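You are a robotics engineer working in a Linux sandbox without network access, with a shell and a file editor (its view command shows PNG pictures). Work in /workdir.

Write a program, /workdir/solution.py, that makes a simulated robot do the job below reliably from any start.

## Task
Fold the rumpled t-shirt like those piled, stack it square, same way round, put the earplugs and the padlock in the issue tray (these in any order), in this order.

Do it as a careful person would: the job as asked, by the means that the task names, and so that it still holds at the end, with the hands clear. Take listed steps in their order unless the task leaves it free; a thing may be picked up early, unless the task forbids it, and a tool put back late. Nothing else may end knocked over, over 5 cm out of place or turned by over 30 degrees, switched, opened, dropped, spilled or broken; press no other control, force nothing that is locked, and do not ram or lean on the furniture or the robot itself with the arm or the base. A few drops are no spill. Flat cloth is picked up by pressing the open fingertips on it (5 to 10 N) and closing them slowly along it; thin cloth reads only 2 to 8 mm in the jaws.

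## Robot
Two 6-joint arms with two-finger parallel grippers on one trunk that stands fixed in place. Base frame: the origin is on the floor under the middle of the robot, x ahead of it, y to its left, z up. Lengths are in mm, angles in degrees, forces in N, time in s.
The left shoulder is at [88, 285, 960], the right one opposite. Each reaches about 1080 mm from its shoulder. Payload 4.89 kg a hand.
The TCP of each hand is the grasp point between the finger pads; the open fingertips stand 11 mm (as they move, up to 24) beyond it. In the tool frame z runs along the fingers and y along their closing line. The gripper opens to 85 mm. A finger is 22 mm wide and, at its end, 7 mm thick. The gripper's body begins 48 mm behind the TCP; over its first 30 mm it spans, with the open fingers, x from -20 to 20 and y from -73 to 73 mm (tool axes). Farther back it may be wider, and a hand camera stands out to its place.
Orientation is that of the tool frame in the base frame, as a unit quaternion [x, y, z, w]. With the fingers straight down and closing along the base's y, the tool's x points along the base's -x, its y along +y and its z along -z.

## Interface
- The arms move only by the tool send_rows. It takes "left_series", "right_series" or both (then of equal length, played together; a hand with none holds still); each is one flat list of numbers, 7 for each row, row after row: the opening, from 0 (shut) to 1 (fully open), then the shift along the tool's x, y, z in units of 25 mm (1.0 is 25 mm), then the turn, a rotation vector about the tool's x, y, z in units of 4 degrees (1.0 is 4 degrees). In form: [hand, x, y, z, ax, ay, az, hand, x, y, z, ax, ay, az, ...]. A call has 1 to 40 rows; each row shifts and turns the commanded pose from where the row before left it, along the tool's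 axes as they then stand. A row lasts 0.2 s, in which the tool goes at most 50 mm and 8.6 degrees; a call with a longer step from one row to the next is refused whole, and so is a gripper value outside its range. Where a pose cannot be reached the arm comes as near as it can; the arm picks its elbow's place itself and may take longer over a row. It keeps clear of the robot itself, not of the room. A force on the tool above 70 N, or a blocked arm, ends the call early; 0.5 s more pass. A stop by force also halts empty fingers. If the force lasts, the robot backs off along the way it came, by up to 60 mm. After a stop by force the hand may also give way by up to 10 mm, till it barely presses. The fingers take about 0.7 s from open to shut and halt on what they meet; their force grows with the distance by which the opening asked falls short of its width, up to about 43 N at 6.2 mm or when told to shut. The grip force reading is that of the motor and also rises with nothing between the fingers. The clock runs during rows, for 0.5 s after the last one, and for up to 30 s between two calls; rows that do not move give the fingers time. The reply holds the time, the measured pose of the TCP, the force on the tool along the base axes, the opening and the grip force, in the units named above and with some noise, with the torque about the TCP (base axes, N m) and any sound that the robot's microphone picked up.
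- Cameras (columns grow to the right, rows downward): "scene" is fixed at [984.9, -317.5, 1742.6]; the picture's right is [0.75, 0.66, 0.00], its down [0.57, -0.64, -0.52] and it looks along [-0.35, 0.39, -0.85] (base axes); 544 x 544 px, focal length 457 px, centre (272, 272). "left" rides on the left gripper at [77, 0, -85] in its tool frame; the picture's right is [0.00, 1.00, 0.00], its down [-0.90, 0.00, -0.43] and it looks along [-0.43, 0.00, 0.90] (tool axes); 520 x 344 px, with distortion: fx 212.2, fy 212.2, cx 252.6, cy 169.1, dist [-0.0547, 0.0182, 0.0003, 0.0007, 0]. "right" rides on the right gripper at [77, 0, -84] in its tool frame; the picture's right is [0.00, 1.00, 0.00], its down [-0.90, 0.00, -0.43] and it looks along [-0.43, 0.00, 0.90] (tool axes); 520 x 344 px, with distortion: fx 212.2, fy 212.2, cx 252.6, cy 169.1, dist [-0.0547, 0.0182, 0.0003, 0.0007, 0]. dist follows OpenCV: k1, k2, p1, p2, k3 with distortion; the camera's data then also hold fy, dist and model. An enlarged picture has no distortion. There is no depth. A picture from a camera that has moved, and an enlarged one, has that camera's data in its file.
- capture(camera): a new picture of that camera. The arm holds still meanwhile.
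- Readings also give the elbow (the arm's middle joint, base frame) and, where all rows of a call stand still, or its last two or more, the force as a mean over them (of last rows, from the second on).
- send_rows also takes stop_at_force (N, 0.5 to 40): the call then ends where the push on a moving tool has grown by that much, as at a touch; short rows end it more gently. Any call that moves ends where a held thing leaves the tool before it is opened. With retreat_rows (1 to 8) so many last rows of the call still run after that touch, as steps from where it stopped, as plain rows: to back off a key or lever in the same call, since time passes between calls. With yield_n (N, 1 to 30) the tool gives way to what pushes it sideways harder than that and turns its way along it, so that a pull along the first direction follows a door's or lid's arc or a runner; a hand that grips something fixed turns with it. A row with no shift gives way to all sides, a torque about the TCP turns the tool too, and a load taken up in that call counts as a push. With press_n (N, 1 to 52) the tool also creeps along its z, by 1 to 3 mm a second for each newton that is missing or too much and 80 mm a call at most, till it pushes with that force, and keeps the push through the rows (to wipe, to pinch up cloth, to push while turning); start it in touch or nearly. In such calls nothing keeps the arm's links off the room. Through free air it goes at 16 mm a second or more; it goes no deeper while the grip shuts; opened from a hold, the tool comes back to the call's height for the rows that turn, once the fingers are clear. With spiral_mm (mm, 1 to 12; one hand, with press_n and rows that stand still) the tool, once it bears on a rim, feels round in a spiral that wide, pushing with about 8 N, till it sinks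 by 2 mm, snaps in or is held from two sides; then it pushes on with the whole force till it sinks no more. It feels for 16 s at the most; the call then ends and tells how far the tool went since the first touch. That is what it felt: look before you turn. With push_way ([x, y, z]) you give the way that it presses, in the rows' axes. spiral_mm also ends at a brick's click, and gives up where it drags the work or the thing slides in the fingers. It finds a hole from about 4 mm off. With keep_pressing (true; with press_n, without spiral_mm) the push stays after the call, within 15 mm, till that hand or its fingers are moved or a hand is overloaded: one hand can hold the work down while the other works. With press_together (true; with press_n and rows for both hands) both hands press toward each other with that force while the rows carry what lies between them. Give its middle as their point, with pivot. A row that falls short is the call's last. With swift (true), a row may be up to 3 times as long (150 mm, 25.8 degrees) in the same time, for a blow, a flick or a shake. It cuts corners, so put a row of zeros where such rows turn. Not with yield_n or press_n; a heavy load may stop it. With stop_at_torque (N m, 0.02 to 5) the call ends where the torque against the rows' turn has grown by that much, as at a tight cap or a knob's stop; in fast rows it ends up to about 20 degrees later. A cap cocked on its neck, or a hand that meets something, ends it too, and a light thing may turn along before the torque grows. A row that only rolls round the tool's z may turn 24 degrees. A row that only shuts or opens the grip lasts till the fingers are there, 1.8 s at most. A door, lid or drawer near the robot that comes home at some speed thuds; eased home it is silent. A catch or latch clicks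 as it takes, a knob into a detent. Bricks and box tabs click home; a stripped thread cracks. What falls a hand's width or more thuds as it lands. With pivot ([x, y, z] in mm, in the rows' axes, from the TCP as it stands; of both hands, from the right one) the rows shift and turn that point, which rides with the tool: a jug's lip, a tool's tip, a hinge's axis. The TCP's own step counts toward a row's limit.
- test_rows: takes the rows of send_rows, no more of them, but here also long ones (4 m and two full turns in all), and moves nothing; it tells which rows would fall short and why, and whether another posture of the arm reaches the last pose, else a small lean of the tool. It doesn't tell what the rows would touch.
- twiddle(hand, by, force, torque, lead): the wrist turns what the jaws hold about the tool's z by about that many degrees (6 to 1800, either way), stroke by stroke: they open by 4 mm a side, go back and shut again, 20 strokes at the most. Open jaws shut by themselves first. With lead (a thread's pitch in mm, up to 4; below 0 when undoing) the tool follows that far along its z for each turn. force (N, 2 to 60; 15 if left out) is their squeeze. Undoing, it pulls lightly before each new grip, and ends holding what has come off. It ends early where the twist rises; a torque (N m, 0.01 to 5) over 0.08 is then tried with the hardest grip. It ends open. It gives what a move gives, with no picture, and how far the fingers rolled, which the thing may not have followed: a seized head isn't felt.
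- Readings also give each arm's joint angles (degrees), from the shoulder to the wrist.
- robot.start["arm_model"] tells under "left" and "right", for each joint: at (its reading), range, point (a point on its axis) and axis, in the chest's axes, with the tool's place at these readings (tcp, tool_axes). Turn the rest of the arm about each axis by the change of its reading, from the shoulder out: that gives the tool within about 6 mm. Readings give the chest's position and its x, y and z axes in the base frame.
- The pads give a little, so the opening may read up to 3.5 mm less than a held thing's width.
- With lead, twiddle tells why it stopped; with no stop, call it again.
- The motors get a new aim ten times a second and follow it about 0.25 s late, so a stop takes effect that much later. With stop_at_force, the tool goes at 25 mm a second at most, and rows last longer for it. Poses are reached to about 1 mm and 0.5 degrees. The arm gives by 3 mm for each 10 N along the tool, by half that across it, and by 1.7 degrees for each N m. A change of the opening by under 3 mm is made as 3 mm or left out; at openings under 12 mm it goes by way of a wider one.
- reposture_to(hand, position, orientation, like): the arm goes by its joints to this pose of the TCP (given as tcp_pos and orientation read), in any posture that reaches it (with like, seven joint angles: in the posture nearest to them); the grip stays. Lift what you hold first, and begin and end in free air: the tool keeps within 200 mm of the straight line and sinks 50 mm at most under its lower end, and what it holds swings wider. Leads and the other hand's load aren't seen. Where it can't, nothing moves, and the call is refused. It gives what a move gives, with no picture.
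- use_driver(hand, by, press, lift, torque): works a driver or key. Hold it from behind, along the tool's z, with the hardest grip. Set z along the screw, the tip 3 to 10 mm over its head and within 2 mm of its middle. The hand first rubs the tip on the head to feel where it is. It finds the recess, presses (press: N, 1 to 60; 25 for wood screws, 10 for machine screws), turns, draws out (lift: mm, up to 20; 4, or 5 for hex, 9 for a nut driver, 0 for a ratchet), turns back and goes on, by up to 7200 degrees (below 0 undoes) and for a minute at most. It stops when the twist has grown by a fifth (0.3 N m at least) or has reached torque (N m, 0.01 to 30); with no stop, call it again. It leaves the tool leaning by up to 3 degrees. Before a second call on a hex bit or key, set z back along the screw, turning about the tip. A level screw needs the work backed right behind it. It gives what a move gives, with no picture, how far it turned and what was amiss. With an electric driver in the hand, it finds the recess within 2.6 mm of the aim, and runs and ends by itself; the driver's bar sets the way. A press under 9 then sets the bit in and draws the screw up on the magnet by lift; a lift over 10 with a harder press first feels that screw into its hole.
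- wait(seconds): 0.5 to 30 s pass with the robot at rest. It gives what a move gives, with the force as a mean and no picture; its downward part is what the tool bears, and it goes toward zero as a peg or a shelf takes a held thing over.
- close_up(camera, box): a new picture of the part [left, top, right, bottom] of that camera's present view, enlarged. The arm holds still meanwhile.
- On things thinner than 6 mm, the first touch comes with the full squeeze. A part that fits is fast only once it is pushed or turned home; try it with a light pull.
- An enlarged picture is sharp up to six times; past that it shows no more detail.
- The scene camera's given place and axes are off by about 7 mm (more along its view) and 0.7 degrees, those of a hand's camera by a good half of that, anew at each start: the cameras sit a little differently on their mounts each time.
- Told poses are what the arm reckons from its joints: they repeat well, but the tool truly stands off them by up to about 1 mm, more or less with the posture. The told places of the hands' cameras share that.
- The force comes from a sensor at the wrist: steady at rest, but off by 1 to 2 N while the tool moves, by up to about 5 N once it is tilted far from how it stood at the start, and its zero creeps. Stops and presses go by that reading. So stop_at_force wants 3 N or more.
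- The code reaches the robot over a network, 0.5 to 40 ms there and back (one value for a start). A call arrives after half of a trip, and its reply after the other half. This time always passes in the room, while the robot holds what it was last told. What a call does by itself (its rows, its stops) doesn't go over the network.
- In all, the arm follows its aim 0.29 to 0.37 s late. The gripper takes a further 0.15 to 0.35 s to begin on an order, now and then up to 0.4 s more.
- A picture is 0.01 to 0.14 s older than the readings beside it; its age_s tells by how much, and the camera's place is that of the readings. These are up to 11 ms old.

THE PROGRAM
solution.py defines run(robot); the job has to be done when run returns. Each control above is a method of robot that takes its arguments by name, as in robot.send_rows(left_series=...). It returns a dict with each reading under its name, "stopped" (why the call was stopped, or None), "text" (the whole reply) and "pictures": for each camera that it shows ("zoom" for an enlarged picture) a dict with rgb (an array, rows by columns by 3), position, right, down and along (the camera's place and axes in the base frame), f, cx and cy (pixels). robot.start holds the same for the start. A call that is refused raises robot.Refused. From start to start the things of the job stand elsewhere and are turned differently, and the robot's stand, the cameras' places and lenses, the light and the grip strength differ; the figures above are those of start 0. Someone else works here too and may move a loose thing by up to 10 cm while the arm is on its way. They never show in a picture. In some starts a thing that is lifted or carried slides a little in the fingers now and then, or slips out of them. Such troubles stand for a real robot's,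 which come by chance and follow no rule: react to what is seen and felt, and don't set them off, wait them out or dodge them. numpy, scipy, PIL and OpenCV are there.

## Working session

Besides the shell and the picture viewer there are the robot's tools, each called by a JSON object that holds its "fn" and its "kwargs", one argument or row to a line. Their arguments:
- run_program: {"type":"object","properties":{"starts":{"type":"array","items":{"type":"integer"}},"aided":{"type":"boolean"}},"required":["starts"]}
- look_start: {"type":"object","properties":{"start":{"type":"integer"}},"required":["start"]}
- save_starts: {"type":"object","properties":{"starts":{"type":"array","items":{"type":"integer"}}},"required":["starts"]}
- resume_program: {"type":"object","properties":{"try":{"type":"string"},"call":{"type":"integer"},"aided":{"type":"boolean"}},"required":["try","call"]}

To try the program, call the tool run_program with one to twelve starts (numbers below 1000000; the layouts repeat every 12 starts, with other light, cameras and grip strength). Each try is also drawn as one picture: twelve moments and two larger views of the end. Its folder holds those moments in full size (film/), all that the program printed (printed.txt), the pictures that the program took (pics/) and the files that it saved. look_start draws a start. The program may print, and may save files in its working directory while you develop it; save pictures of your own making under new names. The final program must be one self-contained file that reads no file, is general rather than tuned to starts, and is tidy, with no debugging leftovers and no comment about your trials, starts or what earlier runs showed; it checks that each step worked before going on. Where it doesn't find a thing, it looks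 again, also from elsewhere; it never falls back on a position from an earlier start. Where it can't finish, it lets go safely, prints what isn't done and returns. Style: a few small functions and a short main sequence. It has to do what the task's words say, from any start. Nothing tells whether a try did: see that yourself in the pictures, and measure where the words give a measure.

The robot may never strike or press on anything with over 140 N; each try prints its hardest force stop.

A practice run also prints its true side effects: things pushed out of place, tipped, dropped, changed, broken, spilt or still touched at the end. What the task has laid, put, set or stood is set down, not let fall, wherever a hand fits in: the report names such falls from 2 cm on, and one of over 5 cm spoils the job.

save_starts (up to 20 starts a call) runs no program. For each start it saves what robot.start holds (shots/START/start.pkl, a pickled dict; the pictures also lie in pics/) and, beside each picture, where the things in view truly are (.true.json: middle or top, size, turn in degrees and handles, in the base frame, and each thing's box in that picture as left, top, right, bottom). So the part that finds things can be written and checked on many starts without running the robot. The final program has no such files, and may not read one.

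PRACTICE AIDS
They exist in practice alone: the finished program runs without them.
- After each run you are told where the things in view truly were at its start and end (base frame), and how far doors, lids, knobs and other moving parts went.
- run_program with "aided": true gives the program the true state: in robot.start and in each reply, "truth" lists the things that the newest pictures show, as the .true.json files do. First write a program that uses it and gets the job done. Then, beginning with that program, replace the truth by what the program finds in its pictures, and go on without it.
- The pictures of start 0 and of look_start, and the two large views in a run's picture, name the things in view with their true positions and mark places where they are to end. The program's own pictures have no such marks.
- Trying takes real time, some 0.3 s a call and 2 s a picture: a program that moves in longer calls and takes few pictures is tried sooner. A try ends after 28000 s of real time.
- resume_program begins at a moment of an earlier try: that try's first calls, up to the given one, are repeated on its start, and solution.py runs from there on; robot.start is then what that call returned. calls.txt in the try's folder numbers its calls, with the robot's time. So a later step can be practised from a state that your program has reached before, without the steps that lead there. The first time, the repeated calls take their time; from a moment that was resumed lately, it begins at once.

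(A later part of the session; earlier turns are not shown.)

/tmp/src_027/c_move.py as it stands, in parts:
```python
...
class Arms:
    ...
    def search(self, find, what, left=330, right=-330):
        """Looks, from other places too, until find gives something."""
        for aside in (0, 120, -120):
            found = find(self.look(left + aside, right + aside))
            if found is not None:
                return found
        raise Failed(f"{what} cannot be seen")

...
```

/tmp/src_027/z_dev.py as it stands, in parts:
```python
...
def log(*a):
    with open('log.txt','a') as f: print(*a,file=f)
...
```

View /workdir/pics/t.png

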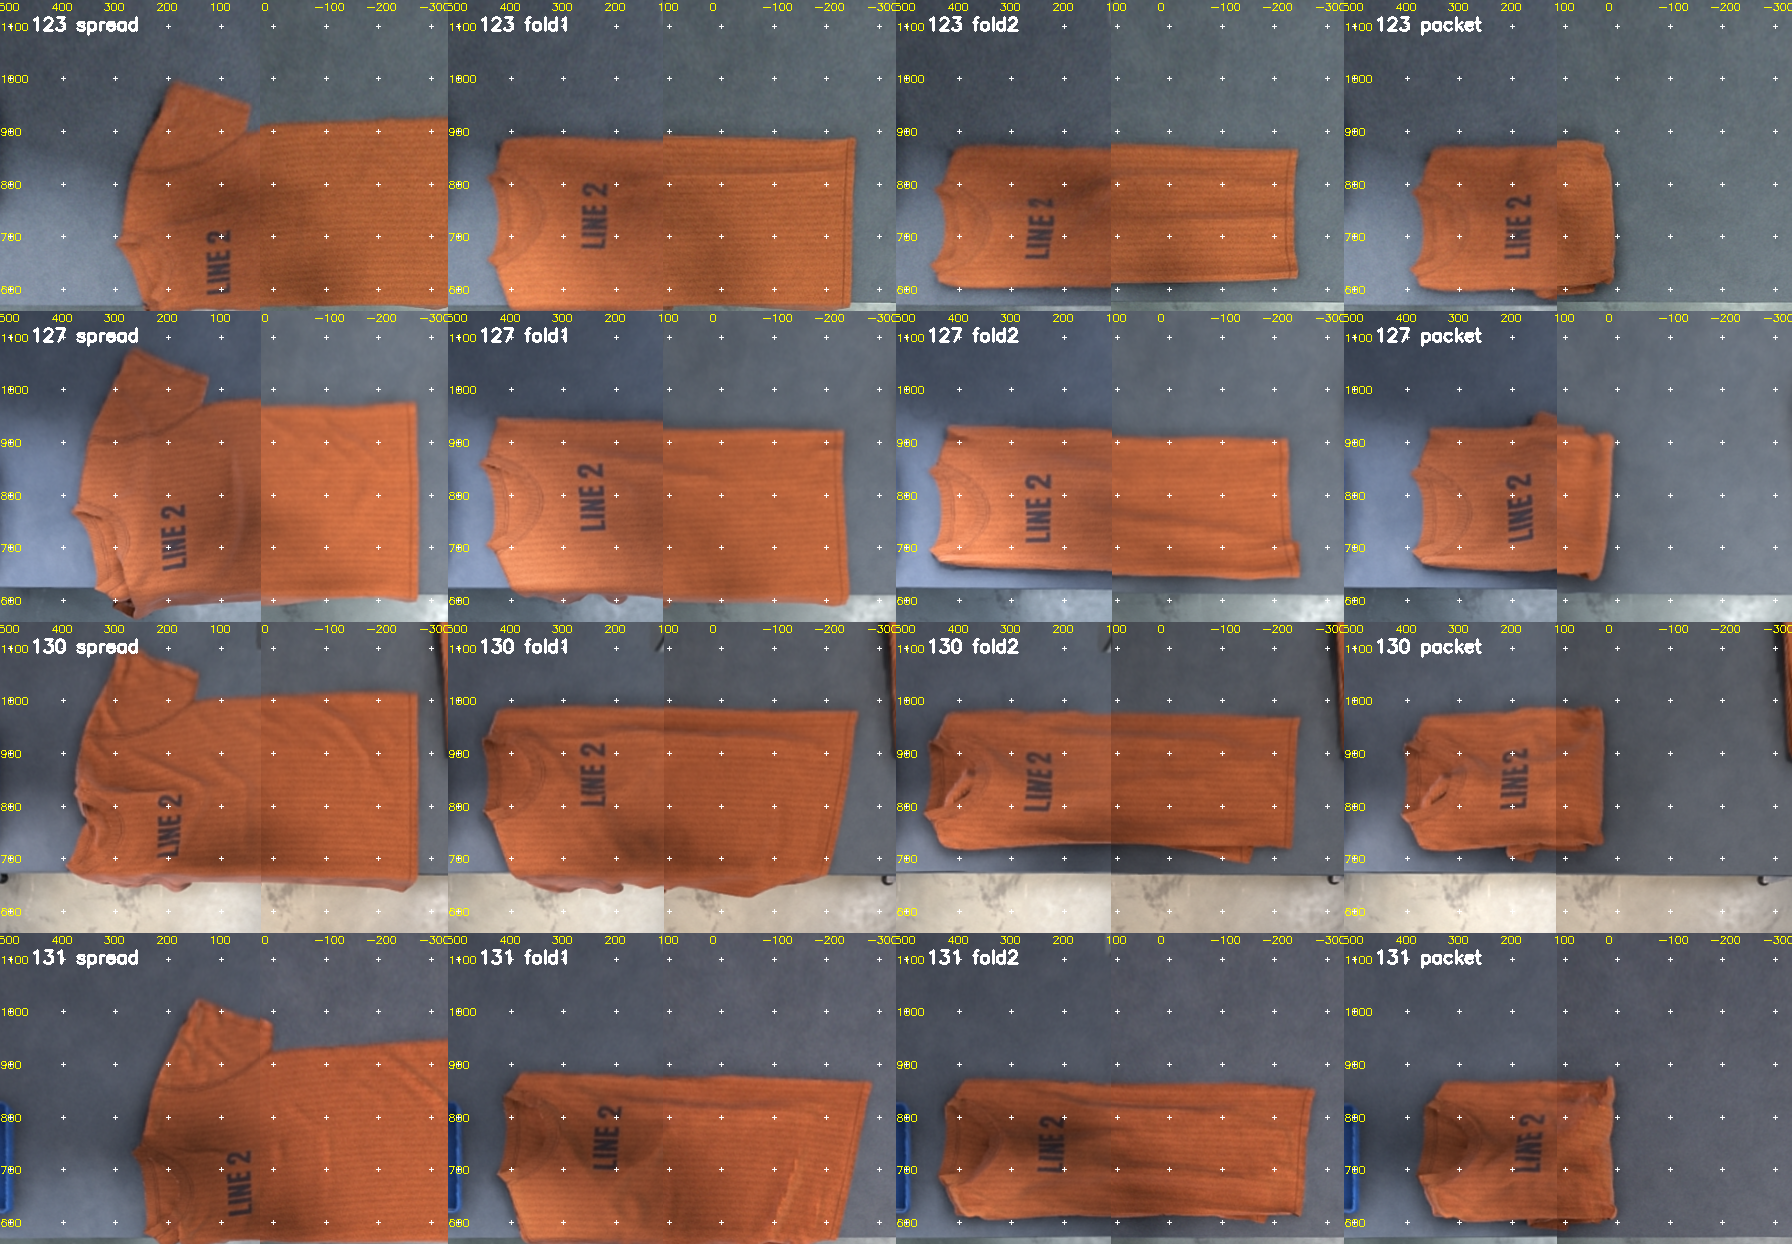

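```bash
cd /workdir; cat > dev/pw.py <<'EOF'
import sys,glob,re,os
# widths at the long-fold pinches
for run in sys.argv[1].split(','):
  for d in sorted(glob.glob(f'/workdir/runs/{run}_*'),key=lambda p:int(re.findall(r'\d+',p)[-1])):
    T=open(d+'/log.txt').read(); o=run+' '+os.path.basename(d)[9:]
    for step,nxt in (('tuck_far_side','tuck_near_side'),('tuck_near_side','tuck_lower_half')):
        if f'({step})' not in T: continue
        s=T.split(f'({step})')[1].split(f'({nxt})')[0].split('\n')
        w=lambda l:'/'.join(re.findall(r' w(\d+\.\d) ',l+' '))
        o+=' | '+' '.join(l.split()[3][0]+w(l) for l in s if re.search(r' (shut|again|taut|laid2) \|',l))
        t=[l for l in s if ' taut |' in l]
        if t:
            n=[float(v) for v in re.findall(r'-?\d+\.?\d*',t[0].split('|',1)[1])]; o+=f' span {n[1]-n[9]:.0f} F{n[4]:.0f}'
    m=re.search(r'fold1 own \[\[(.*?)\], \[(.*?)\]',T)
    if m: a,b=[[float(v) for v in g.split(',')] for g in m.groups()]; o+=f' | H1y {a[1]:.0f} H2y {b[1]:.0f}'
    m=re.search(r'fold2 own .* top (\d+)',T)
    if m: o+=' z'+m[1]
    print(o)
EOF
python3 dev/pw.py 025,026,027
```

```text
025 96 | s3.6/6.9 a3.6/4.3 t3.6/4.3 l3.6/4.3 span 626 F-2 | s5.9/3.6 a3.6/3.6 t3.6/3.6 span 632 F-3 | H1y -206 H2y -227 z763
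025 97 | s3.5/3.9 t3.5/3.9 l3.5/3.9 span 638 F-2 | s3.9/4.7 a3.9/3.1 t3.9/3.1 span 645 F-2 | H1y -229 H2y -226 z765
025 98 | s5.6/5.6 a3.6/3.6 t3.6/3.6 l3.6/4.0 span 671 F-3 | s5.6/5.9 a4.0/3.6 a3.6/3.6 t3.6/3.6 span 641 F-3 | H1y -235 H2y -265 z762
025 99 | s5.5/3.3 a4.0/3.3 t4.0/3.3 l4.0/3.3 span 652 F-2 | s4.0/4.4 a3.5/4.0 a3.5/3.5 t3.5/3.5 span 636 F-4 | H1y -218 H2y -223 z767
025 100 | s3.4/4.6 a3.4/4.2 a3.4/3.0 t3.4/3.0 l3.4/3.0 span 635 F-3 | s4.6/4.2 a3.4/3.4 t3.4/3.4 span 640 F-4 | H1y -240 H2y -230 z765
025 101 | s3.8/3.1 t3.5/3.1 l3.5/3.1 span 626 F-3 | s3.5/3.8 a3.5/3.5 t3.5/3.5 span 649 F-3 | H1y -213 H2y -181 z766
025 102 | s4.8/4.8 a3.6/3.6 a3.6/3.6 a3.6/3.6 t3.6/3.6 l3.6/3.6 span 653 F-2 | s5.6/6.4 a3.6/3.6 t3.6/3.6 span 650 F-3 | H1y -221 H2y -241 z763
025 103 | s4.3/4.9 a4.1/4.1 a4.1/4.1 a3.5/4.1 t3.5/4.1 l3.5/4.1 span 636 F-3 | s5.2/4.9 a3.5/4.1 a3.5/4.1 a3.5/4.1 t3.5/4.1 span 647 F-4 | H1y -217 H2y -207 z764
025 104 | s3.2/5.1 a3.2/3.5 a3.2/3.5 a3.2/2.9 t3.2/2.9 l3.2/2.9 span 644 F-3 | s3.8/6.4 a3.5/4.5 t3.5/3.8 span 643 F-3 | H1y -226 H2y -239 z769
025 105 | s4.9/2.3 a4.0/2.3 a4.0/2.3 t4.0/2.3 l3.6/2.3 span 655 F-3 | s4.3/2.3 a4.0/2.3 a4.0/2.9 a4.0/2.9 t4.0/2.9 span 657 F-4 | H1y -168 H2y -206 z776
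025 106 | s5.1/4.8 a3.1/3.7 t3.1/3.7 l3.1/3.7 span 657 F-2 | s3.7/5.4 a3.7/3.7 t3.7/3.7 span 656 F-3 | H1y -217 H2y -221 z764
025 107 | s4.4/6.8 a4.0/2.9 a3.6/2.3 a3.2/2.9 t3.2/2.9 l3.2/2.9 span 669 F-4 | s5.6/2.3 a3.6/2.3 t3.6/2.3 span 670 F-4 | H1y -171 H2y -208 z782
026 108 | s4.0/3.6 a3.6/3.6 t3.6/3.2 l3.6/3.6 span 633 F-4 | s3.6/6.5 a3.6/4.0 t3.6/4.0 span 634 F-4 | H1y -231 H2y -218 z777
026 109 | s3.6/4.3 a3.6/4.0 t3.6/4.0 l3.6/4.0 span 621 F-3 | s4.3/4.0 a4.0/3.6 t4.0/3.6 span 624 F-3 | H1y -232 H2y -209 z765
026 110 | s3.9/5.1 a3.6/3.6 t3.6/3.6 l3.6/3.6 span 640 F-2 | s3.6/4.5 a3.6/3.9 a3.6/3.9 t3.6/3.9 span 639 F-3 | H1y -248 H2y -233 z763
026 111 | s3.6/4.4 a3.6/3.9 t3.6/3.9 l3.6/3.9 span 631 F-3 | s5.2/6.8 a3.9/3.6 a3.9/3.6 a3.9/3.6 t3.9/3.6 span 642 F-3 | H1y -231 H2y -226 z765
026 112 | s4.3/4.8 a3.6/3.6 a3.1/3.6 t3.1/3.6 l3.1/3.6 span 614 F-2 | s5.5/5.3 a4.1/4.1 a3.6/4.1 a3.1/4.1 t3.1/4.1 span 621 F-3 | H1y -222 H2y -221 z766
026 113 | s3.6/3.6 t3.6/3.6 l3.6/3.6 span 630 F-4 | s4.1/6.5 a4.1/3.6 t4.1/3.6 span 632 F-4 | H1y -224 H2y -229 z768
026 114 | s4.5/3.5 a4.0/3.5 t4.0/3.5 l4.0/3.5 span 630 F-3 | s5.2/4.5 a3.5/4.0 t3.5/4.0 span 633 F-4 | H1y -226 H2y -213 z765
026 115 | s7.9/4.0 a5.5/3.1 t5.5/2.9 l5.5/3.1 span 598 F-2 | s3.6/6.0 a3.6/4.0 a3.6/3.1 t3.6/3.1 span 642 F-2 | H1y -214 H2y -168 z770
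026 116 | s3.2/3.5 t3.2/3.5 l3.2/3.5 span 616 F-3 | s4.1/4.1 a4.1/3.5 t4.1/3.5 span 620 F-4 | H1y -216 H2y -233 z763
026 117 | s6.0/4.0 a4.0/4.0 a3.6/3.6 a3.2/3.6 t3.2/3.6 l3.2/3.6 span 625 F-4 | s3.6/3.6 t3.6/3.6 span 630 F-4 | H1y -233 H2y -229 z765
026 118 | s5.3/5.3 a4.2/4.2 a3.4/4.2 a3.0/4.2 t3.0/4.2 l3.0/4.2 span 633 F-3 | s5.3/5.7 a3.4/4.2 a3.4/4.2 a3.4/3.4 t3.4/3.0 span 632 F-4 | H1y -230 H2y -221 z764
026 119 | s4.5/6.4 a3.8/3.5 a3.5/3.5 a3.2/3.5 t3.2/3.5 l3.2/3.5 span 613 F-3 | s4.8/5.1 a3.8/3.8 a3.5/3.8 a3.5/3.8 t3.5/3.8 span 623 F-4 | H1y -215 H2y -215 z767
027 120 | s3.2/3.6 t3.2/3.2 l3.2/3.6 span 634 F-3 | s4.0/3.6 a3.6/3.6 a3.6/3.6 t3.6/3.6 span 636 F-3 | H1y -236 H2y -219 z776
027 121 | s4.3/2.9 a4.0/2.9 a3.2/2.9 t3.2/2.9 l3.2/2.9 span 646 F-3 | s6.8/5.6 a4.0/4.0 a3.2/4.0 a3.2/3.6 t3.2/3.6 span 624 F-4 | H1y -231 H2y -223 z765
027 122 | s3.6/5.5 a3.6/4.0 a3.6/4.0 a3.6/3.6 t3.6/3.6 l3.6/3.6 span 636 F-3 | s6.5/6.0 a4.0/3.6 a4.0/3.6 a3.6/3.1 t3.6/3.1 span 642 F-4 | H1y -234 H2y -239 z767
027 123 | s5.6/4.7 a4.0/4.0 a3.7/4.0 t3.7/4.0 l3.7/4.0 span 638 F-4 | s4.3/5.9 a3.7/3.7 t3.7/3.7 span 649 F-4 | H1y -236 H2y -228 z770
027 124 | s6.3/3.6 a4.0/3.6 a3.6/3.6 a3.6/3.6 t3.6/3.6 l3.3/3.6 span 627 F-3 | s3.6/5.6 a3.6/3.6 a3.6/3.6 a3.6/3.6 t3.6/3.6 span 623 F-3 | H1y -219 H2y -236 z769
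027 125 | s4.5/5.1 a3.6/3.9 a3.6/3.9 t3.6/3.9 l3.6/3.9 span 641 F-3 | s4.8/5.7 a3.3/3.9 a3.3/3.9 t3.3/3.9 span 639 F-3 | H1y -243 H2y -242 z768
027 126 | s4.4/4.8 a4.0/3.6 a4.0/3.1 a4.0/3.1 t4.0/3.1 l4.0/3.1 span 633 F-4 | s4.4/4.4 a4.0/4.0 a3.1/3.1 t3.1/3.1 span 640 F-4 | H1y -192 H2y -221 z768
027 127 | s4.9/6.1 a3.4/4.2 t3.4/3.4 l3.4/3.4 span 635 F-2 | s3.4/6.1 a3.4/4.6 a3.4/3.4 t3.4/3.4 span 643 F-3 | H1y -236 H2y -207 z766
027 128 | s6.0/4.0 a4.0/4.0 a3.6/4.0 t3.6/4.0 l3.6/4.0 span 624 F-3 | s6.8/3.6 a3.6/3.6 t3.6/3.6 span 640 F-3 | H1y -227 H2y -206 z773
027 129 | s6.1/4.8 a3.1/2.7 t3.1/2.7 l3.1/2.7 span 642 F-3 | s4.8/2.7 a4.0/2.7 a3.6/2.7 t3.6/2.7 span 630 F-4 | H1y -244 H2y -240 z764
027 130 | s3.1/2.3 t3.1/2.3 l3.1/2.3 span 649 F-3 | s5.7/2.1 a4.0/2.1 a3.6/2.1 t3.6/2.1 span 618 F-1 | H1y -161 H2y -223 z780
027 131 | s4.0/5.2 a3.6/2.8 a4.0/2.4 a3.6/2.4 t3.6/2.4 l3.6/2.4 span 671 F-4 | s4.0/2.0 a3.6/2.0 t3.6/2.0 span 605 F-1 | H1y -184 H2y -252 z782
```

```bash
cd /workdir; python3 - <<'EOF'
import glob,re,os
for d in sorted(glob.glob('/workdir/runs/0[12]*_start*')):
    if not os.path.exists(d+'/log.txt'): continue
    T=open(d+'/log.txt').read()
    for s in T.split('== (')[1:]:
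        name=s.split(')')[0]
        if name not in ('tuck_far_side','tuck_near_side','tuck_lower_half','stack'): continue
        L=[l for l in s.split('\n') if re.search(r' (touch|shut|again) \|',l)]
        w=lambda l:'/'.join(re.findall(r' w(\d+\.\d) ',l+' '))
        if sum(' touch ' in l for l in L)>1: print(os.path.basename(d),name,' '.join(l.split()[3][0]+w(l) for l in L))
EOF
python3 dev/pw.py 020,021,022,023,024 | awk '{print}' | grep -E "t[0-9.]+/(1\.|2\.[0-7])|t(1\.|2\.[0-7])" | cut -c1-230
```

```text
023_start72 stack t42.8/42.3 s0.0/4.4 t55.2/4.4 s3.2/4.4
025_start100 tuck_lower_half t42.9/43.3 s2.7/7.2 a1.9/5.7 t55.9/5.7 s6.5/5.7
025_start101 tuck_lower_half t42.7/42.7 s2.4/4.9 a2.4/3.5 t56.0/3.5 s6.6/3.5
025_start101 stack t43.0/42.7 s2.1/7.7 t55.3/7.3 s2.4/7.3 t68.9/7.3 s3.5/7.3
025_start103 stack t42.3/42.3 s2.3/3.5 t55.7/3.5 s4.1/3.5
025_start106 tuck_lower_half t42.8/42.8 s2.7/4.1 t56.1/4.1 s6.8/4.1
025_start97 stack t43.3/42.9 s3.5/2.7 t3.5/56.2 s3.5/2.0 t3.1/68.6 s3.1/3.5
026_start110 tuck_lower_half t42.9/42.9 s2.1/5.7 a2.1/3.6 t56.1/3.6 s6.3/3.6
026_start111 tuck_lower_half t42.4/42.9 s2.3/4.4 a2.3/4.4 t55.6/4.4 s8.8/4.4
026_start111 stack t42.4/42.4 t43.2/41.6 s2.1/8.3 a2.1/7.3
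026_start115 tuck_lower_half t42.8/42.8 s6.5/4.8 a2.4/4.8 t55.2/4.8 s4.0/4.8 a3.6/4.8
026_start118 tuck_lower_half t42.9/42.6 s2.3/3.4 a2.3/3.4 t55.9/3.4 s6.8/3.4
027_start122 tuck_lower_half t42.4/42.8 s2.4/7.9 a2.4/4.3 t55.2/4.3 s7.9/4.3 a7.6/4.3
027_start127 tuck_lower_half t43.3/43.3 s6.1/3.4 a2.3/3.4 t55.9/3.4 s6.8/3.4 a6.1/3.4
027_start129 tuck_lower_half t42.4/42.8 s2.3/3.6 a2.3/3.6 t55.6/3.1 s7.1/3.1
020 65 | s4.9/2.7 a4.2/2.7 a3.4/2.7 t3.4/2.7 l3.4/2.7 span 640 F-4 | s4.9/4.2 a4.2/3.4 a3.4/3.4 t3.4/3.4 span 644 F-4 | H1y -238 H2y -236 z765Traceback (most recent call last):
  File "/workdir/dev/pw.py", line 5, in <module>
    T=open(d+'/log.txt').read(); o=run+' '+os.path.basename(d)[9:]
      ~~~~^^^^^^^^^^^^^^
FileNotFoundError: [Errno 2] No such file or directory: '/workdir/runs/021_start63/log.txt'
```

```bash
cd /workdir; python3 dev/st.py 027 laid,spread,fold1 6 1.0 130,131,129,125 800,1080,-460,-140; cp pics/t.png pics/a.png; grep -h -A12 "unroll_sh" runs/027_start13[01]/log.txt | cut -c1-200; grep -h -A7 "tuck_far_side" runs/027_start13[01]/log.txt | cut -c1-200
```

```text
#93 t=147.0 w=638 == (unroll_shoulders)
    laid own [[646, -114, 622], [1013, -142, 742], [1082, 401, 744], [626, 358, 492]] neck [755, 358, 744] open 0.63 top 786.0
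#97 t=149.6 w=644 length (573 [ 835. -143.] [815. 430.])
#101 t=160.1 w=688 dragged | l [821, 107, 752] F[0, 2, 6] w86.3 g2.8 | r [890, -203, 752] F[-1, 2, 5] w86.1 g2.9
    laid own [[648, -241, 620], [1013, -269, 745], [1080, 289, 757], [672, 235, 483]] neck [753, 359, 742] open 0.68 top 771.0
#105 t=163.3 w=704 length (646 [ 830. -273.] [807. 373.])
#105 t=163.3 w=704 == (tuck_far_side)
    spread own [[648, -241, 620], [1013, -269, 745], [1080, 289, 757], [672, 235, 483]] neck [753, 359, 742] open 0.68 top 771.0
#109 t=165.0 w=707 seam ([1012.  -51.] 92.6) tip 1096.0 armpit 1006.0 corner 1016.0
#109 t=165.0 w=707 line ([853. 372.] [ 904. -273.] 647)
#112 t=172.6 w=739 touch | l [856, 349, 764] F[0, 0, 1] w42.4 g0.1 | r [903, -243, 765] F[0, -1, 2] w43.3 g0.3
#113 t=175.6 w=767 shut | l [856, 348, 765] F[-1, -1, 8] w3.1 g33.9 | r [903, -243, 766] F[0, 1, 7] w2.3 g33.8
#115 t=183.4 w=840 taut | l [606, 455, 1197] F[0, -3, -1] w3.1 g34.1 | r [605, -194, 1198] F[0, 1, -1] w2.3 g33.9
--
#94 t=155.7 w=660 == (unroll_shoulders)
    laid own [[558, -196, 636], [947, -185, 751], [1008, 363, 746], [531, 314, 510]] neck [676, 344, 742] open 0.66 top 786.0
#98 t=158.5 w=666 length (560 [ 766. -189.] [723. 370.])
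#102 t=170.2 w=735 dragged | l [740, -48, 752] F[1, 2, 6] w86.0 g1.4 | r [821, -344, 753] F[0, 2, 5] w85.6 g2.6
    laid own [[560, -415, 635], [946, -407, 751], [1005, 151, 746], [563, 88, 502]] neck [658, 240, 742] open 0.74 top 759.0
#106 t=173.9 w=753 length (675 [ 764. -413.] [720. 261.])
#106 t=173.9 w=753 == (tuck_far_side)
    spread own [[560, -415, 635], [946, -407, 751], [1005, 151, 746], [563, 88, 502]] neck [658, 240, 742] open 0.74 top 759.0
#110 t=175.8 w=756 seam ([ 939. -191.] 93.7) tip 1022.0 armpit 930.0 corner 950.0
#110 t=175.8 w=756 line ([770. 249.] [ 838. -411.] 663)
#113 t=183.3 w=783 touch | l [773, 225, 765] F[1, 0, 1] w42.4 g0.0 | r [837, -379, 765] F[-1, 0, 2] w42.8 g0.3
#114 t=189.0 w=841 shut | l [773, 224, 766] F[0, 0, 7] w4.0 g8.1 | r [837, -379, 767] F[-2, 0, 6] w5.2 g3.6
#115 t=196.0 w=909 again | l [773, 224, 767] F[1, -1, 1] w3.6 g12.8 | r [837, -379, 767] F[0, 0, 2] w2.8 g6.4
#105 t=163.3 w=704 == (tuck_far_side)
    spread own [[648, -241, 620], [1013, -269, 745], [1080, 289, 757], [672, 235, 483]] neck [753, 359, 742] open 0.68 top 771.0
#109 t=165.0 w=707 seam ([1012.  -51.] 92.6) tip 1096.0 armpit 1006.0 corner 1016.0
#109 t=165.0 w=707 line ([853. 372.] [ 904. -273.] 647)
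#112 t=172.6 w=739 touch | l [856, 349, 764] F[0, 0, 1] w42.4 g0.1 | r [903, -243, 765] F[0, -1, 2] w43.3 g0.3
#113 t=175.6 w=767 shut | l [856, 348, 765] F[-1, -1, 8] w3.1 g33.9 | r [903, -243, 766] F[0, 1, 7] w2.3 g33.8
#115 t=183.4 w=840 taut | l [606, 455, 1197] F[0, -3, -1] w3.1 g34.1 | r [605, -194, 1198] F[0, 1, -1] w2.3 g33.9
    hang2 own [[646, -103, 819], [614, -180, 1079], [635, 341, 977], [586, 343, 714]] neck [582, 476, 1065] open 0.15 top 1187.0
--
#106 t=173.9 w=753 == (tuck_far_side)
    spread own [[560, -415, 635], [946, -407, 751], [1005, 151, 746], [563, 88, 502]] neck [658, 240, 742] open 0.74 top 759.0
#110 t=175.8 w=756 seam ([ 939. -191.] 93.7) tip 1022.0 armpit 930.0 corner 950.0
#110 t=175.8 w=756 line ([770. 249.] [ 838. -411.] 663)
#113 t=183.3 w=783 touch | l [773, 225, 765] F[1, 0, 1] w42.4 g0.0 | r [837, -379, 765] F[-1, 0, 2] w42.8 g0.3
#114 t=189.0 w=841 shut | l [773, 224, 766] F[0, 0, 7] w4.0 g8.1 | r [837, -379, 767] F[-2, 0, 6] w5.2 g3.6
#115 t=196.0 w=909 again | l [773, 224, 767] F[1, -1, 1] w3.6 g12.8 | r [837, -379, 767] F[0, 0, 2] w2.8 g6.4
#116 t=202.3 w=969 again | l [773, 224, 767] F[1, -1, 2] w4.0 g8.5 | r [837, -379, 768] F[0, 0, 0] w2.4 g10.9
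```

View /workdir/pics/a.png

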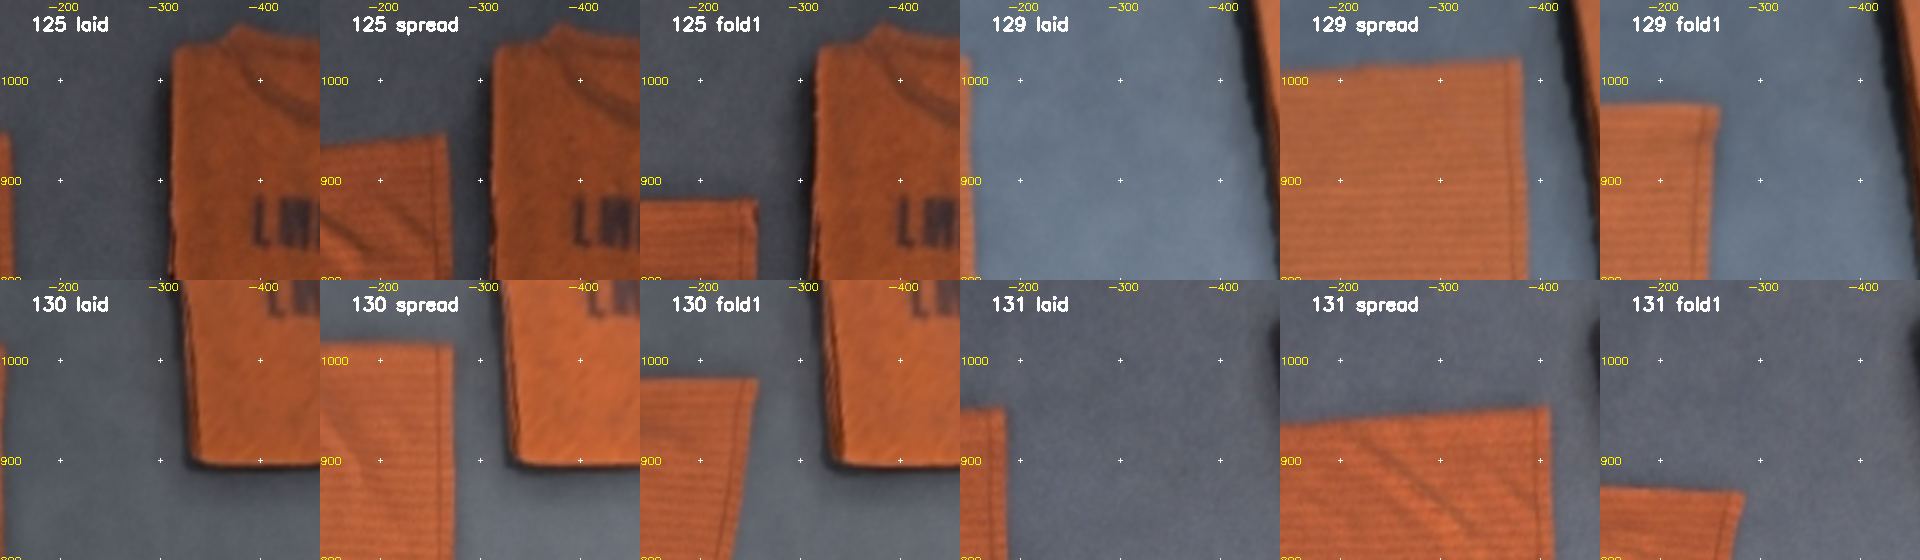

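```bash
cd /workdir; cat dev/shoulder.py; cat dev/st.py; cat dev/vis.py | head -60; python3 - <<'EOF'
import glob,re,os,numpy as np
nums=lambda s:[float(v) for v in re.findall(r'-?\d+\.?\d*',s)]
R=[]
for d in sorted(glob.glob('/workdir/runs/02[4567]_start*')):
    L=open(d+'/log.txt').read().split('\n'); g=lambda k:next((nums(l.split(k,1)[1]) for l in L if k in l),None)
    try:
        ln=g(' line ('); sp=g('spread own'); ff=g('far fold ('); f1=g('fold1 own')
        hi,lo=np.array(ln[:2]),np.array(ln[2:4]); u=(hi-lo)/np.linalg.norm(hi-lo); v=np.array([u[1],-u[0]])
        a=(hi-np.array(sp[12:14]))@v
        w=np.array([np.sin(np.radians(ff[2])),-np.cos(np.radians(ff[2]))]); dd=(np.array(ff[:2])-f1[12:14])@w
        R.append((a,dd)); print(os.path.basename(d),round(a),round(dd),round(dd-a))
    except Exception as e: print(d,e)
R=np.array(R); print(R.std(0),np.corrcoef(R.T)[0,1],np.std(R[:,1]-R[:,0]),np.polyfit(R[:,0],R[:,1],1))
EOF
```

```text
import sys,glob,os,re,pickle; sys.path.insert(0,'/workdir/dev')
from vis import *
nums=lambda t:[float(v) for v in re.findall(r'-?\d+\.?\d*',t)]
ims=[]; rows=[]
for run in sys.argv[1].split(','):
  for d in sorted(glob.glob(f'/workdir/runs/{run}_*'),key=lambda p:int(re.findall(r'\d+',p)[-1])):
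    L=open(d+'/log.txt').read().split('\n')
    try:
        i=next(j for j,l in enumerate(L) if l.strip().startswith('spread own')); S=nums(L[i])
        n=next(int(l[1:].split()[0]) for l in L[i:] if l.startswith('#'))
        shut=next(l for l in L[i:] if ' shut ' in l); p=nums(shut.split('| l')[1])[:2]; w=nums(shut.split('| l')[1].split('w')[1])[0]
        F=nums(next(l for l in L if l.strip().startswith('fold1 own')).split('own')[1]); ff=nums(next(l for l in L if 'far fold' in l).split('far fold')[1])
        feat=nums(next(l for l in L[i:] if ' tip ' in l).split(' tip ')[1])
    except StopIteration: continue
    a=np.radians(ff[2]-90); dist=-(np.array(F[12:14])-ff[:2])@[np.cos(a),np.sin(a)]
    fs=sorted(glob.glob(d+'/pics/*.png'),key=lambda f:int(os.path.basename(f).split('_')[0]))
    k=sum(1 for l in open(d+'/calls.txt') if l.split()[0].isdigit() and int(l.split()[0])<n and ('capture' in l or 'close_up' in l))
    taken=[f for f in fs if not os.path.basename(f).startswith('000')][:k]
    f=[f for f in taken if f.endswith('left.png')][-1]; g=[f for f in taken if f.endswith('right.png')][-1]
    s=1.5; box=(p[0]-200,p[0]+280,p[1]-330,p[1]+70,s)
    im=np.ascontiguousarray(ortho(load(f),744,*box)); px=lambda x,y:(int((box[3]-y)/s),int((box[1]-x)/s))
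    cv2.drawMarker(im,px(*p),(0,255,0),cv2.MARKER_CROSS,9,1); cv2.drawMarker(im,px(p[0]+134-dist,p[1]),(255,255,0),cv2.MARKER_TILTED_CROSS,7,1)
    cv2.circle(im,px(*S[12:14]),3,(0,255,255),1)
    cv2.putText(im,f'{os.path.basename(d)[9:]} d{dist:.0f} w{w}',(5,16),0,.5,(255,255,255),1); ims.append(im)
    rows.append((os.path.basename(d),f,g,p,dist,feat,S))
    print(os.path.basename(d),'d',round(dist),'pinch',p,'ideal-tip',round(p[0]+134-dist-feat[0]),'-armpit',round(p[0]+134-dist-feat[1]),'-corner',round(p[0]+134-dist-feat[2]),'-neck',round(p[0]+134-dist-S[12]))
pickle.dump(rows,open('/tmp/shoulder.pkl','wb'))
sheet(ims,6,'/workdir/pics/t.png',1)
import sys,glob,os,re; sys.path.insert(0,'/workdir/dev')
from vis import *
# usage: st.py run stages cols scale [starts] [x0,x1,y0,y1] : top view at the look that precedes the k-th scene picture; stage = name in the log
run=sys.argv[1]; stages=sys.argv[2].split(','); cols=int(sys.argv[3]); s=float(sys.argv[4])
only=[int(i) for i in sys.argv[5].split(',')] if len(sys.argv)>5 and sys.argv[5]!='-' else None
a=(*([int(v) for v in sys.argv[6].split(',')] if len(sys.argv)>6 else (540,1140,-420,520)),s)
Z={'stacked':790,'home':790,'packet':755,'fold2':750}
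ims=[]
for d in sorted(glob.glob(f'/workdir/runs/{run}_*'),key=lambda p:int(re.findall(r'\d+',p)[-1])):
    if only and int(re.findall(r'\d+',d)[-1]) not in only: continue
    fs=sorted(glob.glob(d+'/pics/*.png'),key=lambda f:int(os.path.basename(f).split('_')[0]))
    prs=[(f,g) for f,g in zip(fs,fs[1:]) if f.endswith('left.png') and g.endswith('right.png') and not os.path.basename(f).startswith('000')]
    L=open(d+'/log.txt').read().split('\n'); row=[]
    for st in stages:
        name,_,nth=st.partition(':')
        hits=[i for i,l in enumerate(L) if l.strip().startswith(name+' own')]
        if len(hits)<=int(nth or 0): row.append(np.zeros((10,10,3),np.uint8)); continue
        n=next((int(l[1:].split()[0]) for l in L[hits[int(nth or 0)]:] if l.startswith('#')),9999)
        k=sum(1 for l in open(d+'/calls.txt') if l.split()[0].isdigit() and int(l.split()[0])<n and ('capture' in l or 'close_up' in l))
        taken=[f for f in fs if not os.path.basename(f).startswith('000')][:k]
        f,g=[p for p in prs if p[1] in taken][-1]
        P,Q=load(f),load(g); z=Z.get(name,744)
        A,B=ortho(P,z,*a),ortho(Q,z,*a)
        c=max(0,int((a[3]-(P['position'][1]+Q['position'][1])/2)/s)); A[:,c:]=B[:,c:]
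        im=grid(A,*a); cv2.putText(im,os.path.basename(d)[9:]+' '+name,(30,30),0,.6,(255,255,255),2); row.append(im)
    if any(len(r)>10 for r in row): ims+=row
sheet(ims,cols,'/workdir/pics/t.png',1)
import numpy as np, cv2, json, pickle
from PIL import Image
def load(path):
    p=json.load(open(path.replace('.png','.json')))
    p['rgb']=np.array(Image.open(path).convert('RGB'))
    return p
def project(p,P):
    P=np.asarray(P,float)-np.asarray(p['position'])
    z=P@np.asarray(p['along']); z=np.where(z>1,z,np.nan)
    x=P@np.asarray(p['right'])/z; y=P@np.asarray(p['down'])/z
    if p.get('dist') is not None:
        k1,k2,p1,p2,k3=p['dist']; r2=x*x+y*y
        r2=np.where(r2<3.5,r2,np.nan)
        k=1+k1*r2+k2*r2*r2+k3*r2**3
        x,y=x*k+2*p1*x*y+p2*(r2+2*x*x), y*k+p1*(r2+2*y*y)+2*p2*x*y
    return np.stack([p['cx']+p['f']*x,p['cy']+p.get('fy',p['f'])*y],-1)
def ortho(p,z=740,x0=300,x1=1600,y0=-1000,y1=1000,s=2.0):
    # picture: up = +x, left = +y
    xs=np.arange(x1,x0,-s); ys=np.arange(y1,y0,-s)
    X,Y=np.meshgrid(xs,ys,indexing='ij')
    uv=np.nan_to_num(project(p,np.stack([X,Y,np.full_like(X,z)],-1)),nan=-9).astype(np.float32)
    return cv2.remap(p['rgb'],uv[...,0]-.5,uv[...,1]-.5,cv2.INTER_CUBIC)
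def grid(im,x0=300,x1=1600,y0=-1000,y1=1000,s=2.0,step=100):
    im=np.ascontiguousarray(im)
    for x in range(int(np.ceil(x0/step))*step,int(x1),step):
        r=int((x1-x)/s); 
        cv2.putText(im,str(x),(0,r+4),0,.35,(255,255,0),1)
        for y in range(int(np.ceil(y0/step))*step,int(y1),step):
            cv2.drawMarker(im,(int((y1-y)/s),r),(255,255,255),cv2.MARKER_CROSS,5,1)
    for y in range(int(np.ceil(y0/step))*step,int(y1),step):
        cv2.putText(im,str(y),(int((y1-y)/s)-12,10),0,.35,(255,255,0),1)
    return im
def sheet(ims,cols,path,scale=1):
    h=max(i.shape[0] for i in ims); w=max(i.shape[1] for i in ims)
    rows=(len(ims)+cols-1)//cols
    M=np.zeros((rows*h,cols*w,3),np.uint8)
    for k,i in enumerate(ims): M[(k//cols)*h:(k//cols)*h+i.shape[0],(k%cols)*w:(k%cols)*w+i.shape[1]]=i
    if scale!=1: M=cv2.resize(M,None,fx=scale,fy=scale,interpolation=cv2.INTER_AREA)
    Image.fromarray(M).save(path)
024_start84 110 128 18
024_start85 116 134 18
024_start86 118 151 33
024_start87 121 151 31
024_start88 115 129 15
024_start89 131 147 16
024_start90 125 114 -11
024_start91 132 142 10
024_start92 134 128 -6
024_start93 131 137 6
024_start94 121 129 8
024_start95 106 118 12
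025_start100 123 139 16
025_start101 151 161 10
025_start102 125 127 2
025_start103 128 135 7
025_start104 122 125 3
025_start105 114 133 19
025_start106 111 133 22
025_start107 128 148 21
025_start96 98 105 7
025_start97 143 148 5
025_start98 91 116 25
025_start99 107 120 13
026_start108 133 135 2
026_start109 125 134 9
026_start110 129 142 13
026_start111 140 140 1
026_start112 131 124 -7
026_start113 132 140 8
026_start114 134 160 26
026_start115 133 166 33
026_start116 113 123 10
026_start117 93 147 53
026_start118 137 125 -12
026_start119 112 139 26
027_start120 134 142 9
027_start121 115 143 27
027_start122 123 140 17
027_start123 148 156 9
027_start124 98 116 18
027_start125 114 131 17
027_start126 132 129 -4
027_start127 151 172 21
027_start128 138 150 13
027_start129 123 135 12
027_start130 101 143 42
027_start131 112 123 11
[14.11113286 13.8533633 ] 0.5888126217889799 12.681866243164583 [ 0.57805672 65.45211079]
```

```bash
cd /workdir; python3 dev/fin.py 027 stacked 4 120,123,125,127 >/dev/null; cp pics/t.png pics/a.png; python3 dev/fin.py 026 stacked 4 110,111,118,112 > /dev/null; python3 -c "
from PIL import Image
a,b=Image.open('pics/a.png'),Image.open('pics/t.png'); m=Image.new('RGB',(a.width,a.height*2)); m.paste(a,(0,0)); m.paste(b,(0,a.height)); m.save('pics/t.png')"; for s in 123 127 125; do grep -A16 "== (stack)" runs/027_start$s/log.txt | cut -c1-250; done; grep -n "send_rows" runs/027_start123/calls.txt | sed -n 135,150p | cut -c1-250
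```

```text
#183 t=320.4 w=2194 == (stack)
#186 t=328.1 w=2262 touch | l [626, 33, 777] F[0, 1, 2] w42.8 g0.1 | r [837, 28, 774] F[1, -1, 4] w42.8 g0.5
#187 t=331.2 w=2321 shut | l [628, 32, 774] F[-1, 1, 7] w4.3 g43.9 | r [838, 28, 770] F[-1, -1, 7] w1.9 g44.0
#188 t=337.7 w=2440 slid | l [632, -356, 817] F[0, 2, 0] w4.3 g44.3 | r [845, -366, 822] F[1, 0, 1] w1.9 g44.0
#190 t=340.3 w=2472 == (check_stack)
#193 t=345.1 w=2477 pile (centre=([ 741., -202.]), yaw=90.0, length=382.0, width=300.0)
    stacked own [[688, -97, 788], [747, -81, 790], [710, -125, 793], [690, -145, 789]] neck [709, -28, 781] open 0.29 top 813.0 corners [[885, -52, 787], [605, -36, 792], [611, -376, 790], [875, -359, 789]]
    stacked pile [746, -207, 769] 0.0
    stacked pile0 [748, -190, 749] -2.0
#194 t=345.1 w=2477 == (return_pile)
#198 t=356.6 w=2543 squeezed | l [593, -226, 770] F[-12, 1, 2] w26.0 g0.2 | r [898, -224, 773] F[10, -2, -2] w25.7 g0.0
#199 t=364.1 w=2675 turned | l [884, -100, 780] F[-7, 12, 10] w25.1 g2.4 | r [898, -406, 773] F[2, -9, 1] w25.7 g0.4
  stopped: stopped in row 4 (left hand): the held thing left the tool; the commanded pose is now the measured one
#204 t=369.9 w=2706 pile (centre=([ 925., -242.]), yaw=0.5, length=391.9, width=299.3)
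    back own [[1025, -178, 789], [1043, -240, 789], [998, -203, 793], [979, -183, 789]] neck [1096, -201, 778] open 0.29 top 813.0
    back pile [911, -253, 769] -88.0
    back pile0 [929, -253, 749] -91.0
#189 t=324.8 w=2224 == (stack)
#192 t=333.4 w=2295 touch | l [670, 44, 778] F[0, 1, 2] w42.6 g0.2 | r [882, 28, 772] F[0, 0, 2] w43.3 g0.1
#193 t=336.2 w=2342 shut | l [673, 43, 775] F[-2, 1, 6] w4.6 g26.6 | r [882, 28, 773] F[0, 1, 7] w6.8 g18.4
#194 t=342.2 w=2448 slid | l [649, -332, 817] F[1, 4, 1] w4.6 g26.9 | r [867, -357, 820] F[1, 2, 0] w6.8 g17.3
#196 t=344.6 w=2476 == (check_stack)
#199 t=349.6 w=2482 pile (centre=([ 772., -186.]), yaw=87.4, length=381.1, width=293.4)
    stacked own [[734, -57, 782], [847, -107, 787], [735, -107, 787], [790, -172, 788]] neck [742, -17, 781] open 0.3 top 818.0 corners [[666, -1, 783], [625, -336, 797], [902, -368, 807], [915, -35, 791]]
    stacked pile [772, -179, 769] -1.0
    stacked pile0 [780, -161, 749] -4.0
#200 t=349.6 w=2482 == (return_pile)
#204 t=362.0 w=2563 squeezed | l [617, -204, 771] F[-11, 5, 2] w25.5 g1.1 | r [923, -223, 775] F[13, -1, -1] w25.5 g0.1
#205 t=369.4 w=2685 turned | l [877, -99, 773] F[-2, 11, -2] w25.5 g0.4 | r [887, -405, 771] F[1, -10, -2] w25.5 g0.0
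#209 t=375.1 w=2707 pile (centre=([ 891., -258.]), yaw=2.8, length=373.5, width=295.0)
    back own [[1031, -210, 783], [987, -325, 787], [981, -213, 787], [919, -272, 788]] neck [1071, -215, 781] open 0.3 top 818.0
    back pile [919, -247, 769] -85.0
    back pile0 [946, -243, 749] -86.0
#211 t=382.5 w=2713 push touch | l [689, 382, 1250] F[-1, 0, 0] w85.1 g0.0 | r [865, -76, 760] F[0, 0, 1] w59.3 g0.5
#186 t=335.9 w=2171 == (stack)
#189 t=343.9 w=2228 touch | l [619, 30, 778] F[0, 0, 3] w43.2 g0.7 | r [835, 25, 776] F[0, -1, 1] w42.3 g0.5
#190 t=349.6 w=2351 shut | l [623, 28, 774] F[-1, -1, 8] w6.9 g16.0 | r [836, 25, 774] F[-3, -1, 6] w3.3 g12.0
#191 t=352.3 w=2409 again | l [623, 28, 774] F[-2, 0, 8] w6.9 g15.8 | r [836, 25, 775] F[-2, -1, 0] w2.7 g37.9
#192 t=358.4 w=2518 slid | l [623, -355, 817] F[0, 2, 3] w6.0 g12.8 | r [839, -364, 821] F[-1, 1, -1] w2.4 g38.9
#194 t=361.2 w=2552 == (check_stack)
#197 t=365.8 w=2557 pile (centre=([ 735., -200.]), yaw=93.4, length=366.9, width=295.4)
    stacked own [[678, -85, 788], [771, -71, 788], [667, -142, 790], [777, -144, 791]] neck [715, -36, 781] open 0.29 top 812.0 corners [[869, -45, 789], [584, -56, 800], [607, -376, 797], [868, -367, 793]]
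    stacked pile [736, -201, 769] 2.0
    stacked pile0 [739, -183, 749] -1.0
#198 t=365.8 w=2557 == (return_pile)
#202 t=377.6 w=2602 squeezed | l [585, -227, 772] F[-12, 2, 2] w25.2 g0.0 | r [888, -226, 773] F[9, 1, -2] w25.5 g0.0
#203 t=385.1 w=2709 turned | l [845, -95, 776] F[-3, 12, 3] w25.5 g1.6 | r [828, -402, 773] F[0, -10, -2] w25.5 g0.5
#207 t=390.1 w=2722 pile (centre=([ 864., -245.]), yaw=0.0, length=366.0, width=300.0)
    back own [[986, -200, 788], [992, -294, 788], [931, -184, 790], [918, -292, 791]] neck [1031, -240, 781] open 0.28 top 812.0
    back pile [866, -251, 769] -94.0
    back pile0 [883, -261, 749] -97.0
209:209 385.5 s send_rows
213:213 387.2 s send_rows
216:216 390.2 s send_rows
217:217 392.3 s send_rows
218:218 393.7 s send_rows
219:219 399.2 s send_rows
220:220 400.8 s send_rows
221:221 402.1 s send_rows
222:222 404.5 s send_rows
225:225 405.7 s send_rows
228:228 408.1 s send_rows
231:231 409.2 s send_rows
234:234 411.6 s send_rows
236:236 412.8 s send_rows
238:238 414.1 s send_rows
239:239 415.8 s send_rows
```

View /workdir/pics/t.png

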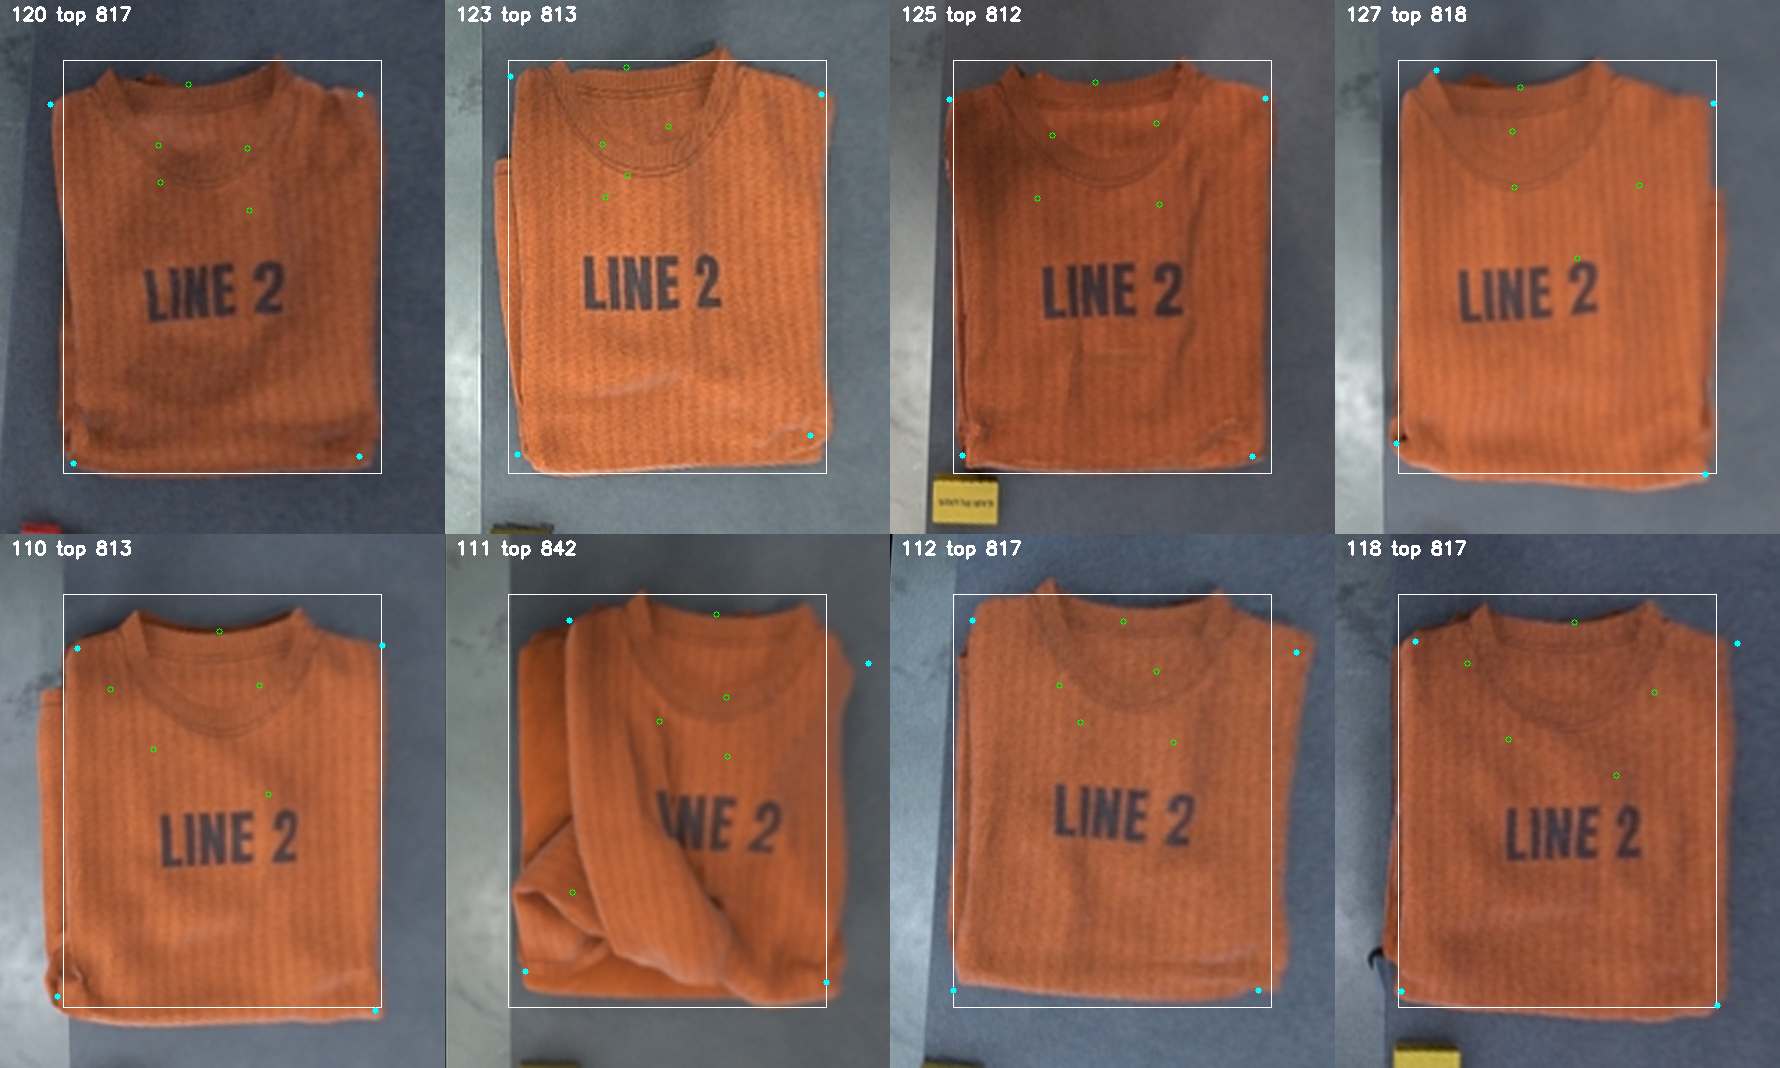

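```bash
cd /workdir; python3 dev/shoulder.py 026,027 | cut -c1-120 | tail -3
```

```text
027_start129 d 135 pinch [848.0, 243.0] ideal-tip -243 -armpit -157 -corner -171 -neck 120
027_start130 d 143 pinch [856.0, 348.0] ideal-tip -249 -armpit -159 -corner -169 -neck 94
027_start131 d 123 pinch [773.0, 224.0] ideal-tip -238 -armpit -146 -corner -166 -neck 126
```

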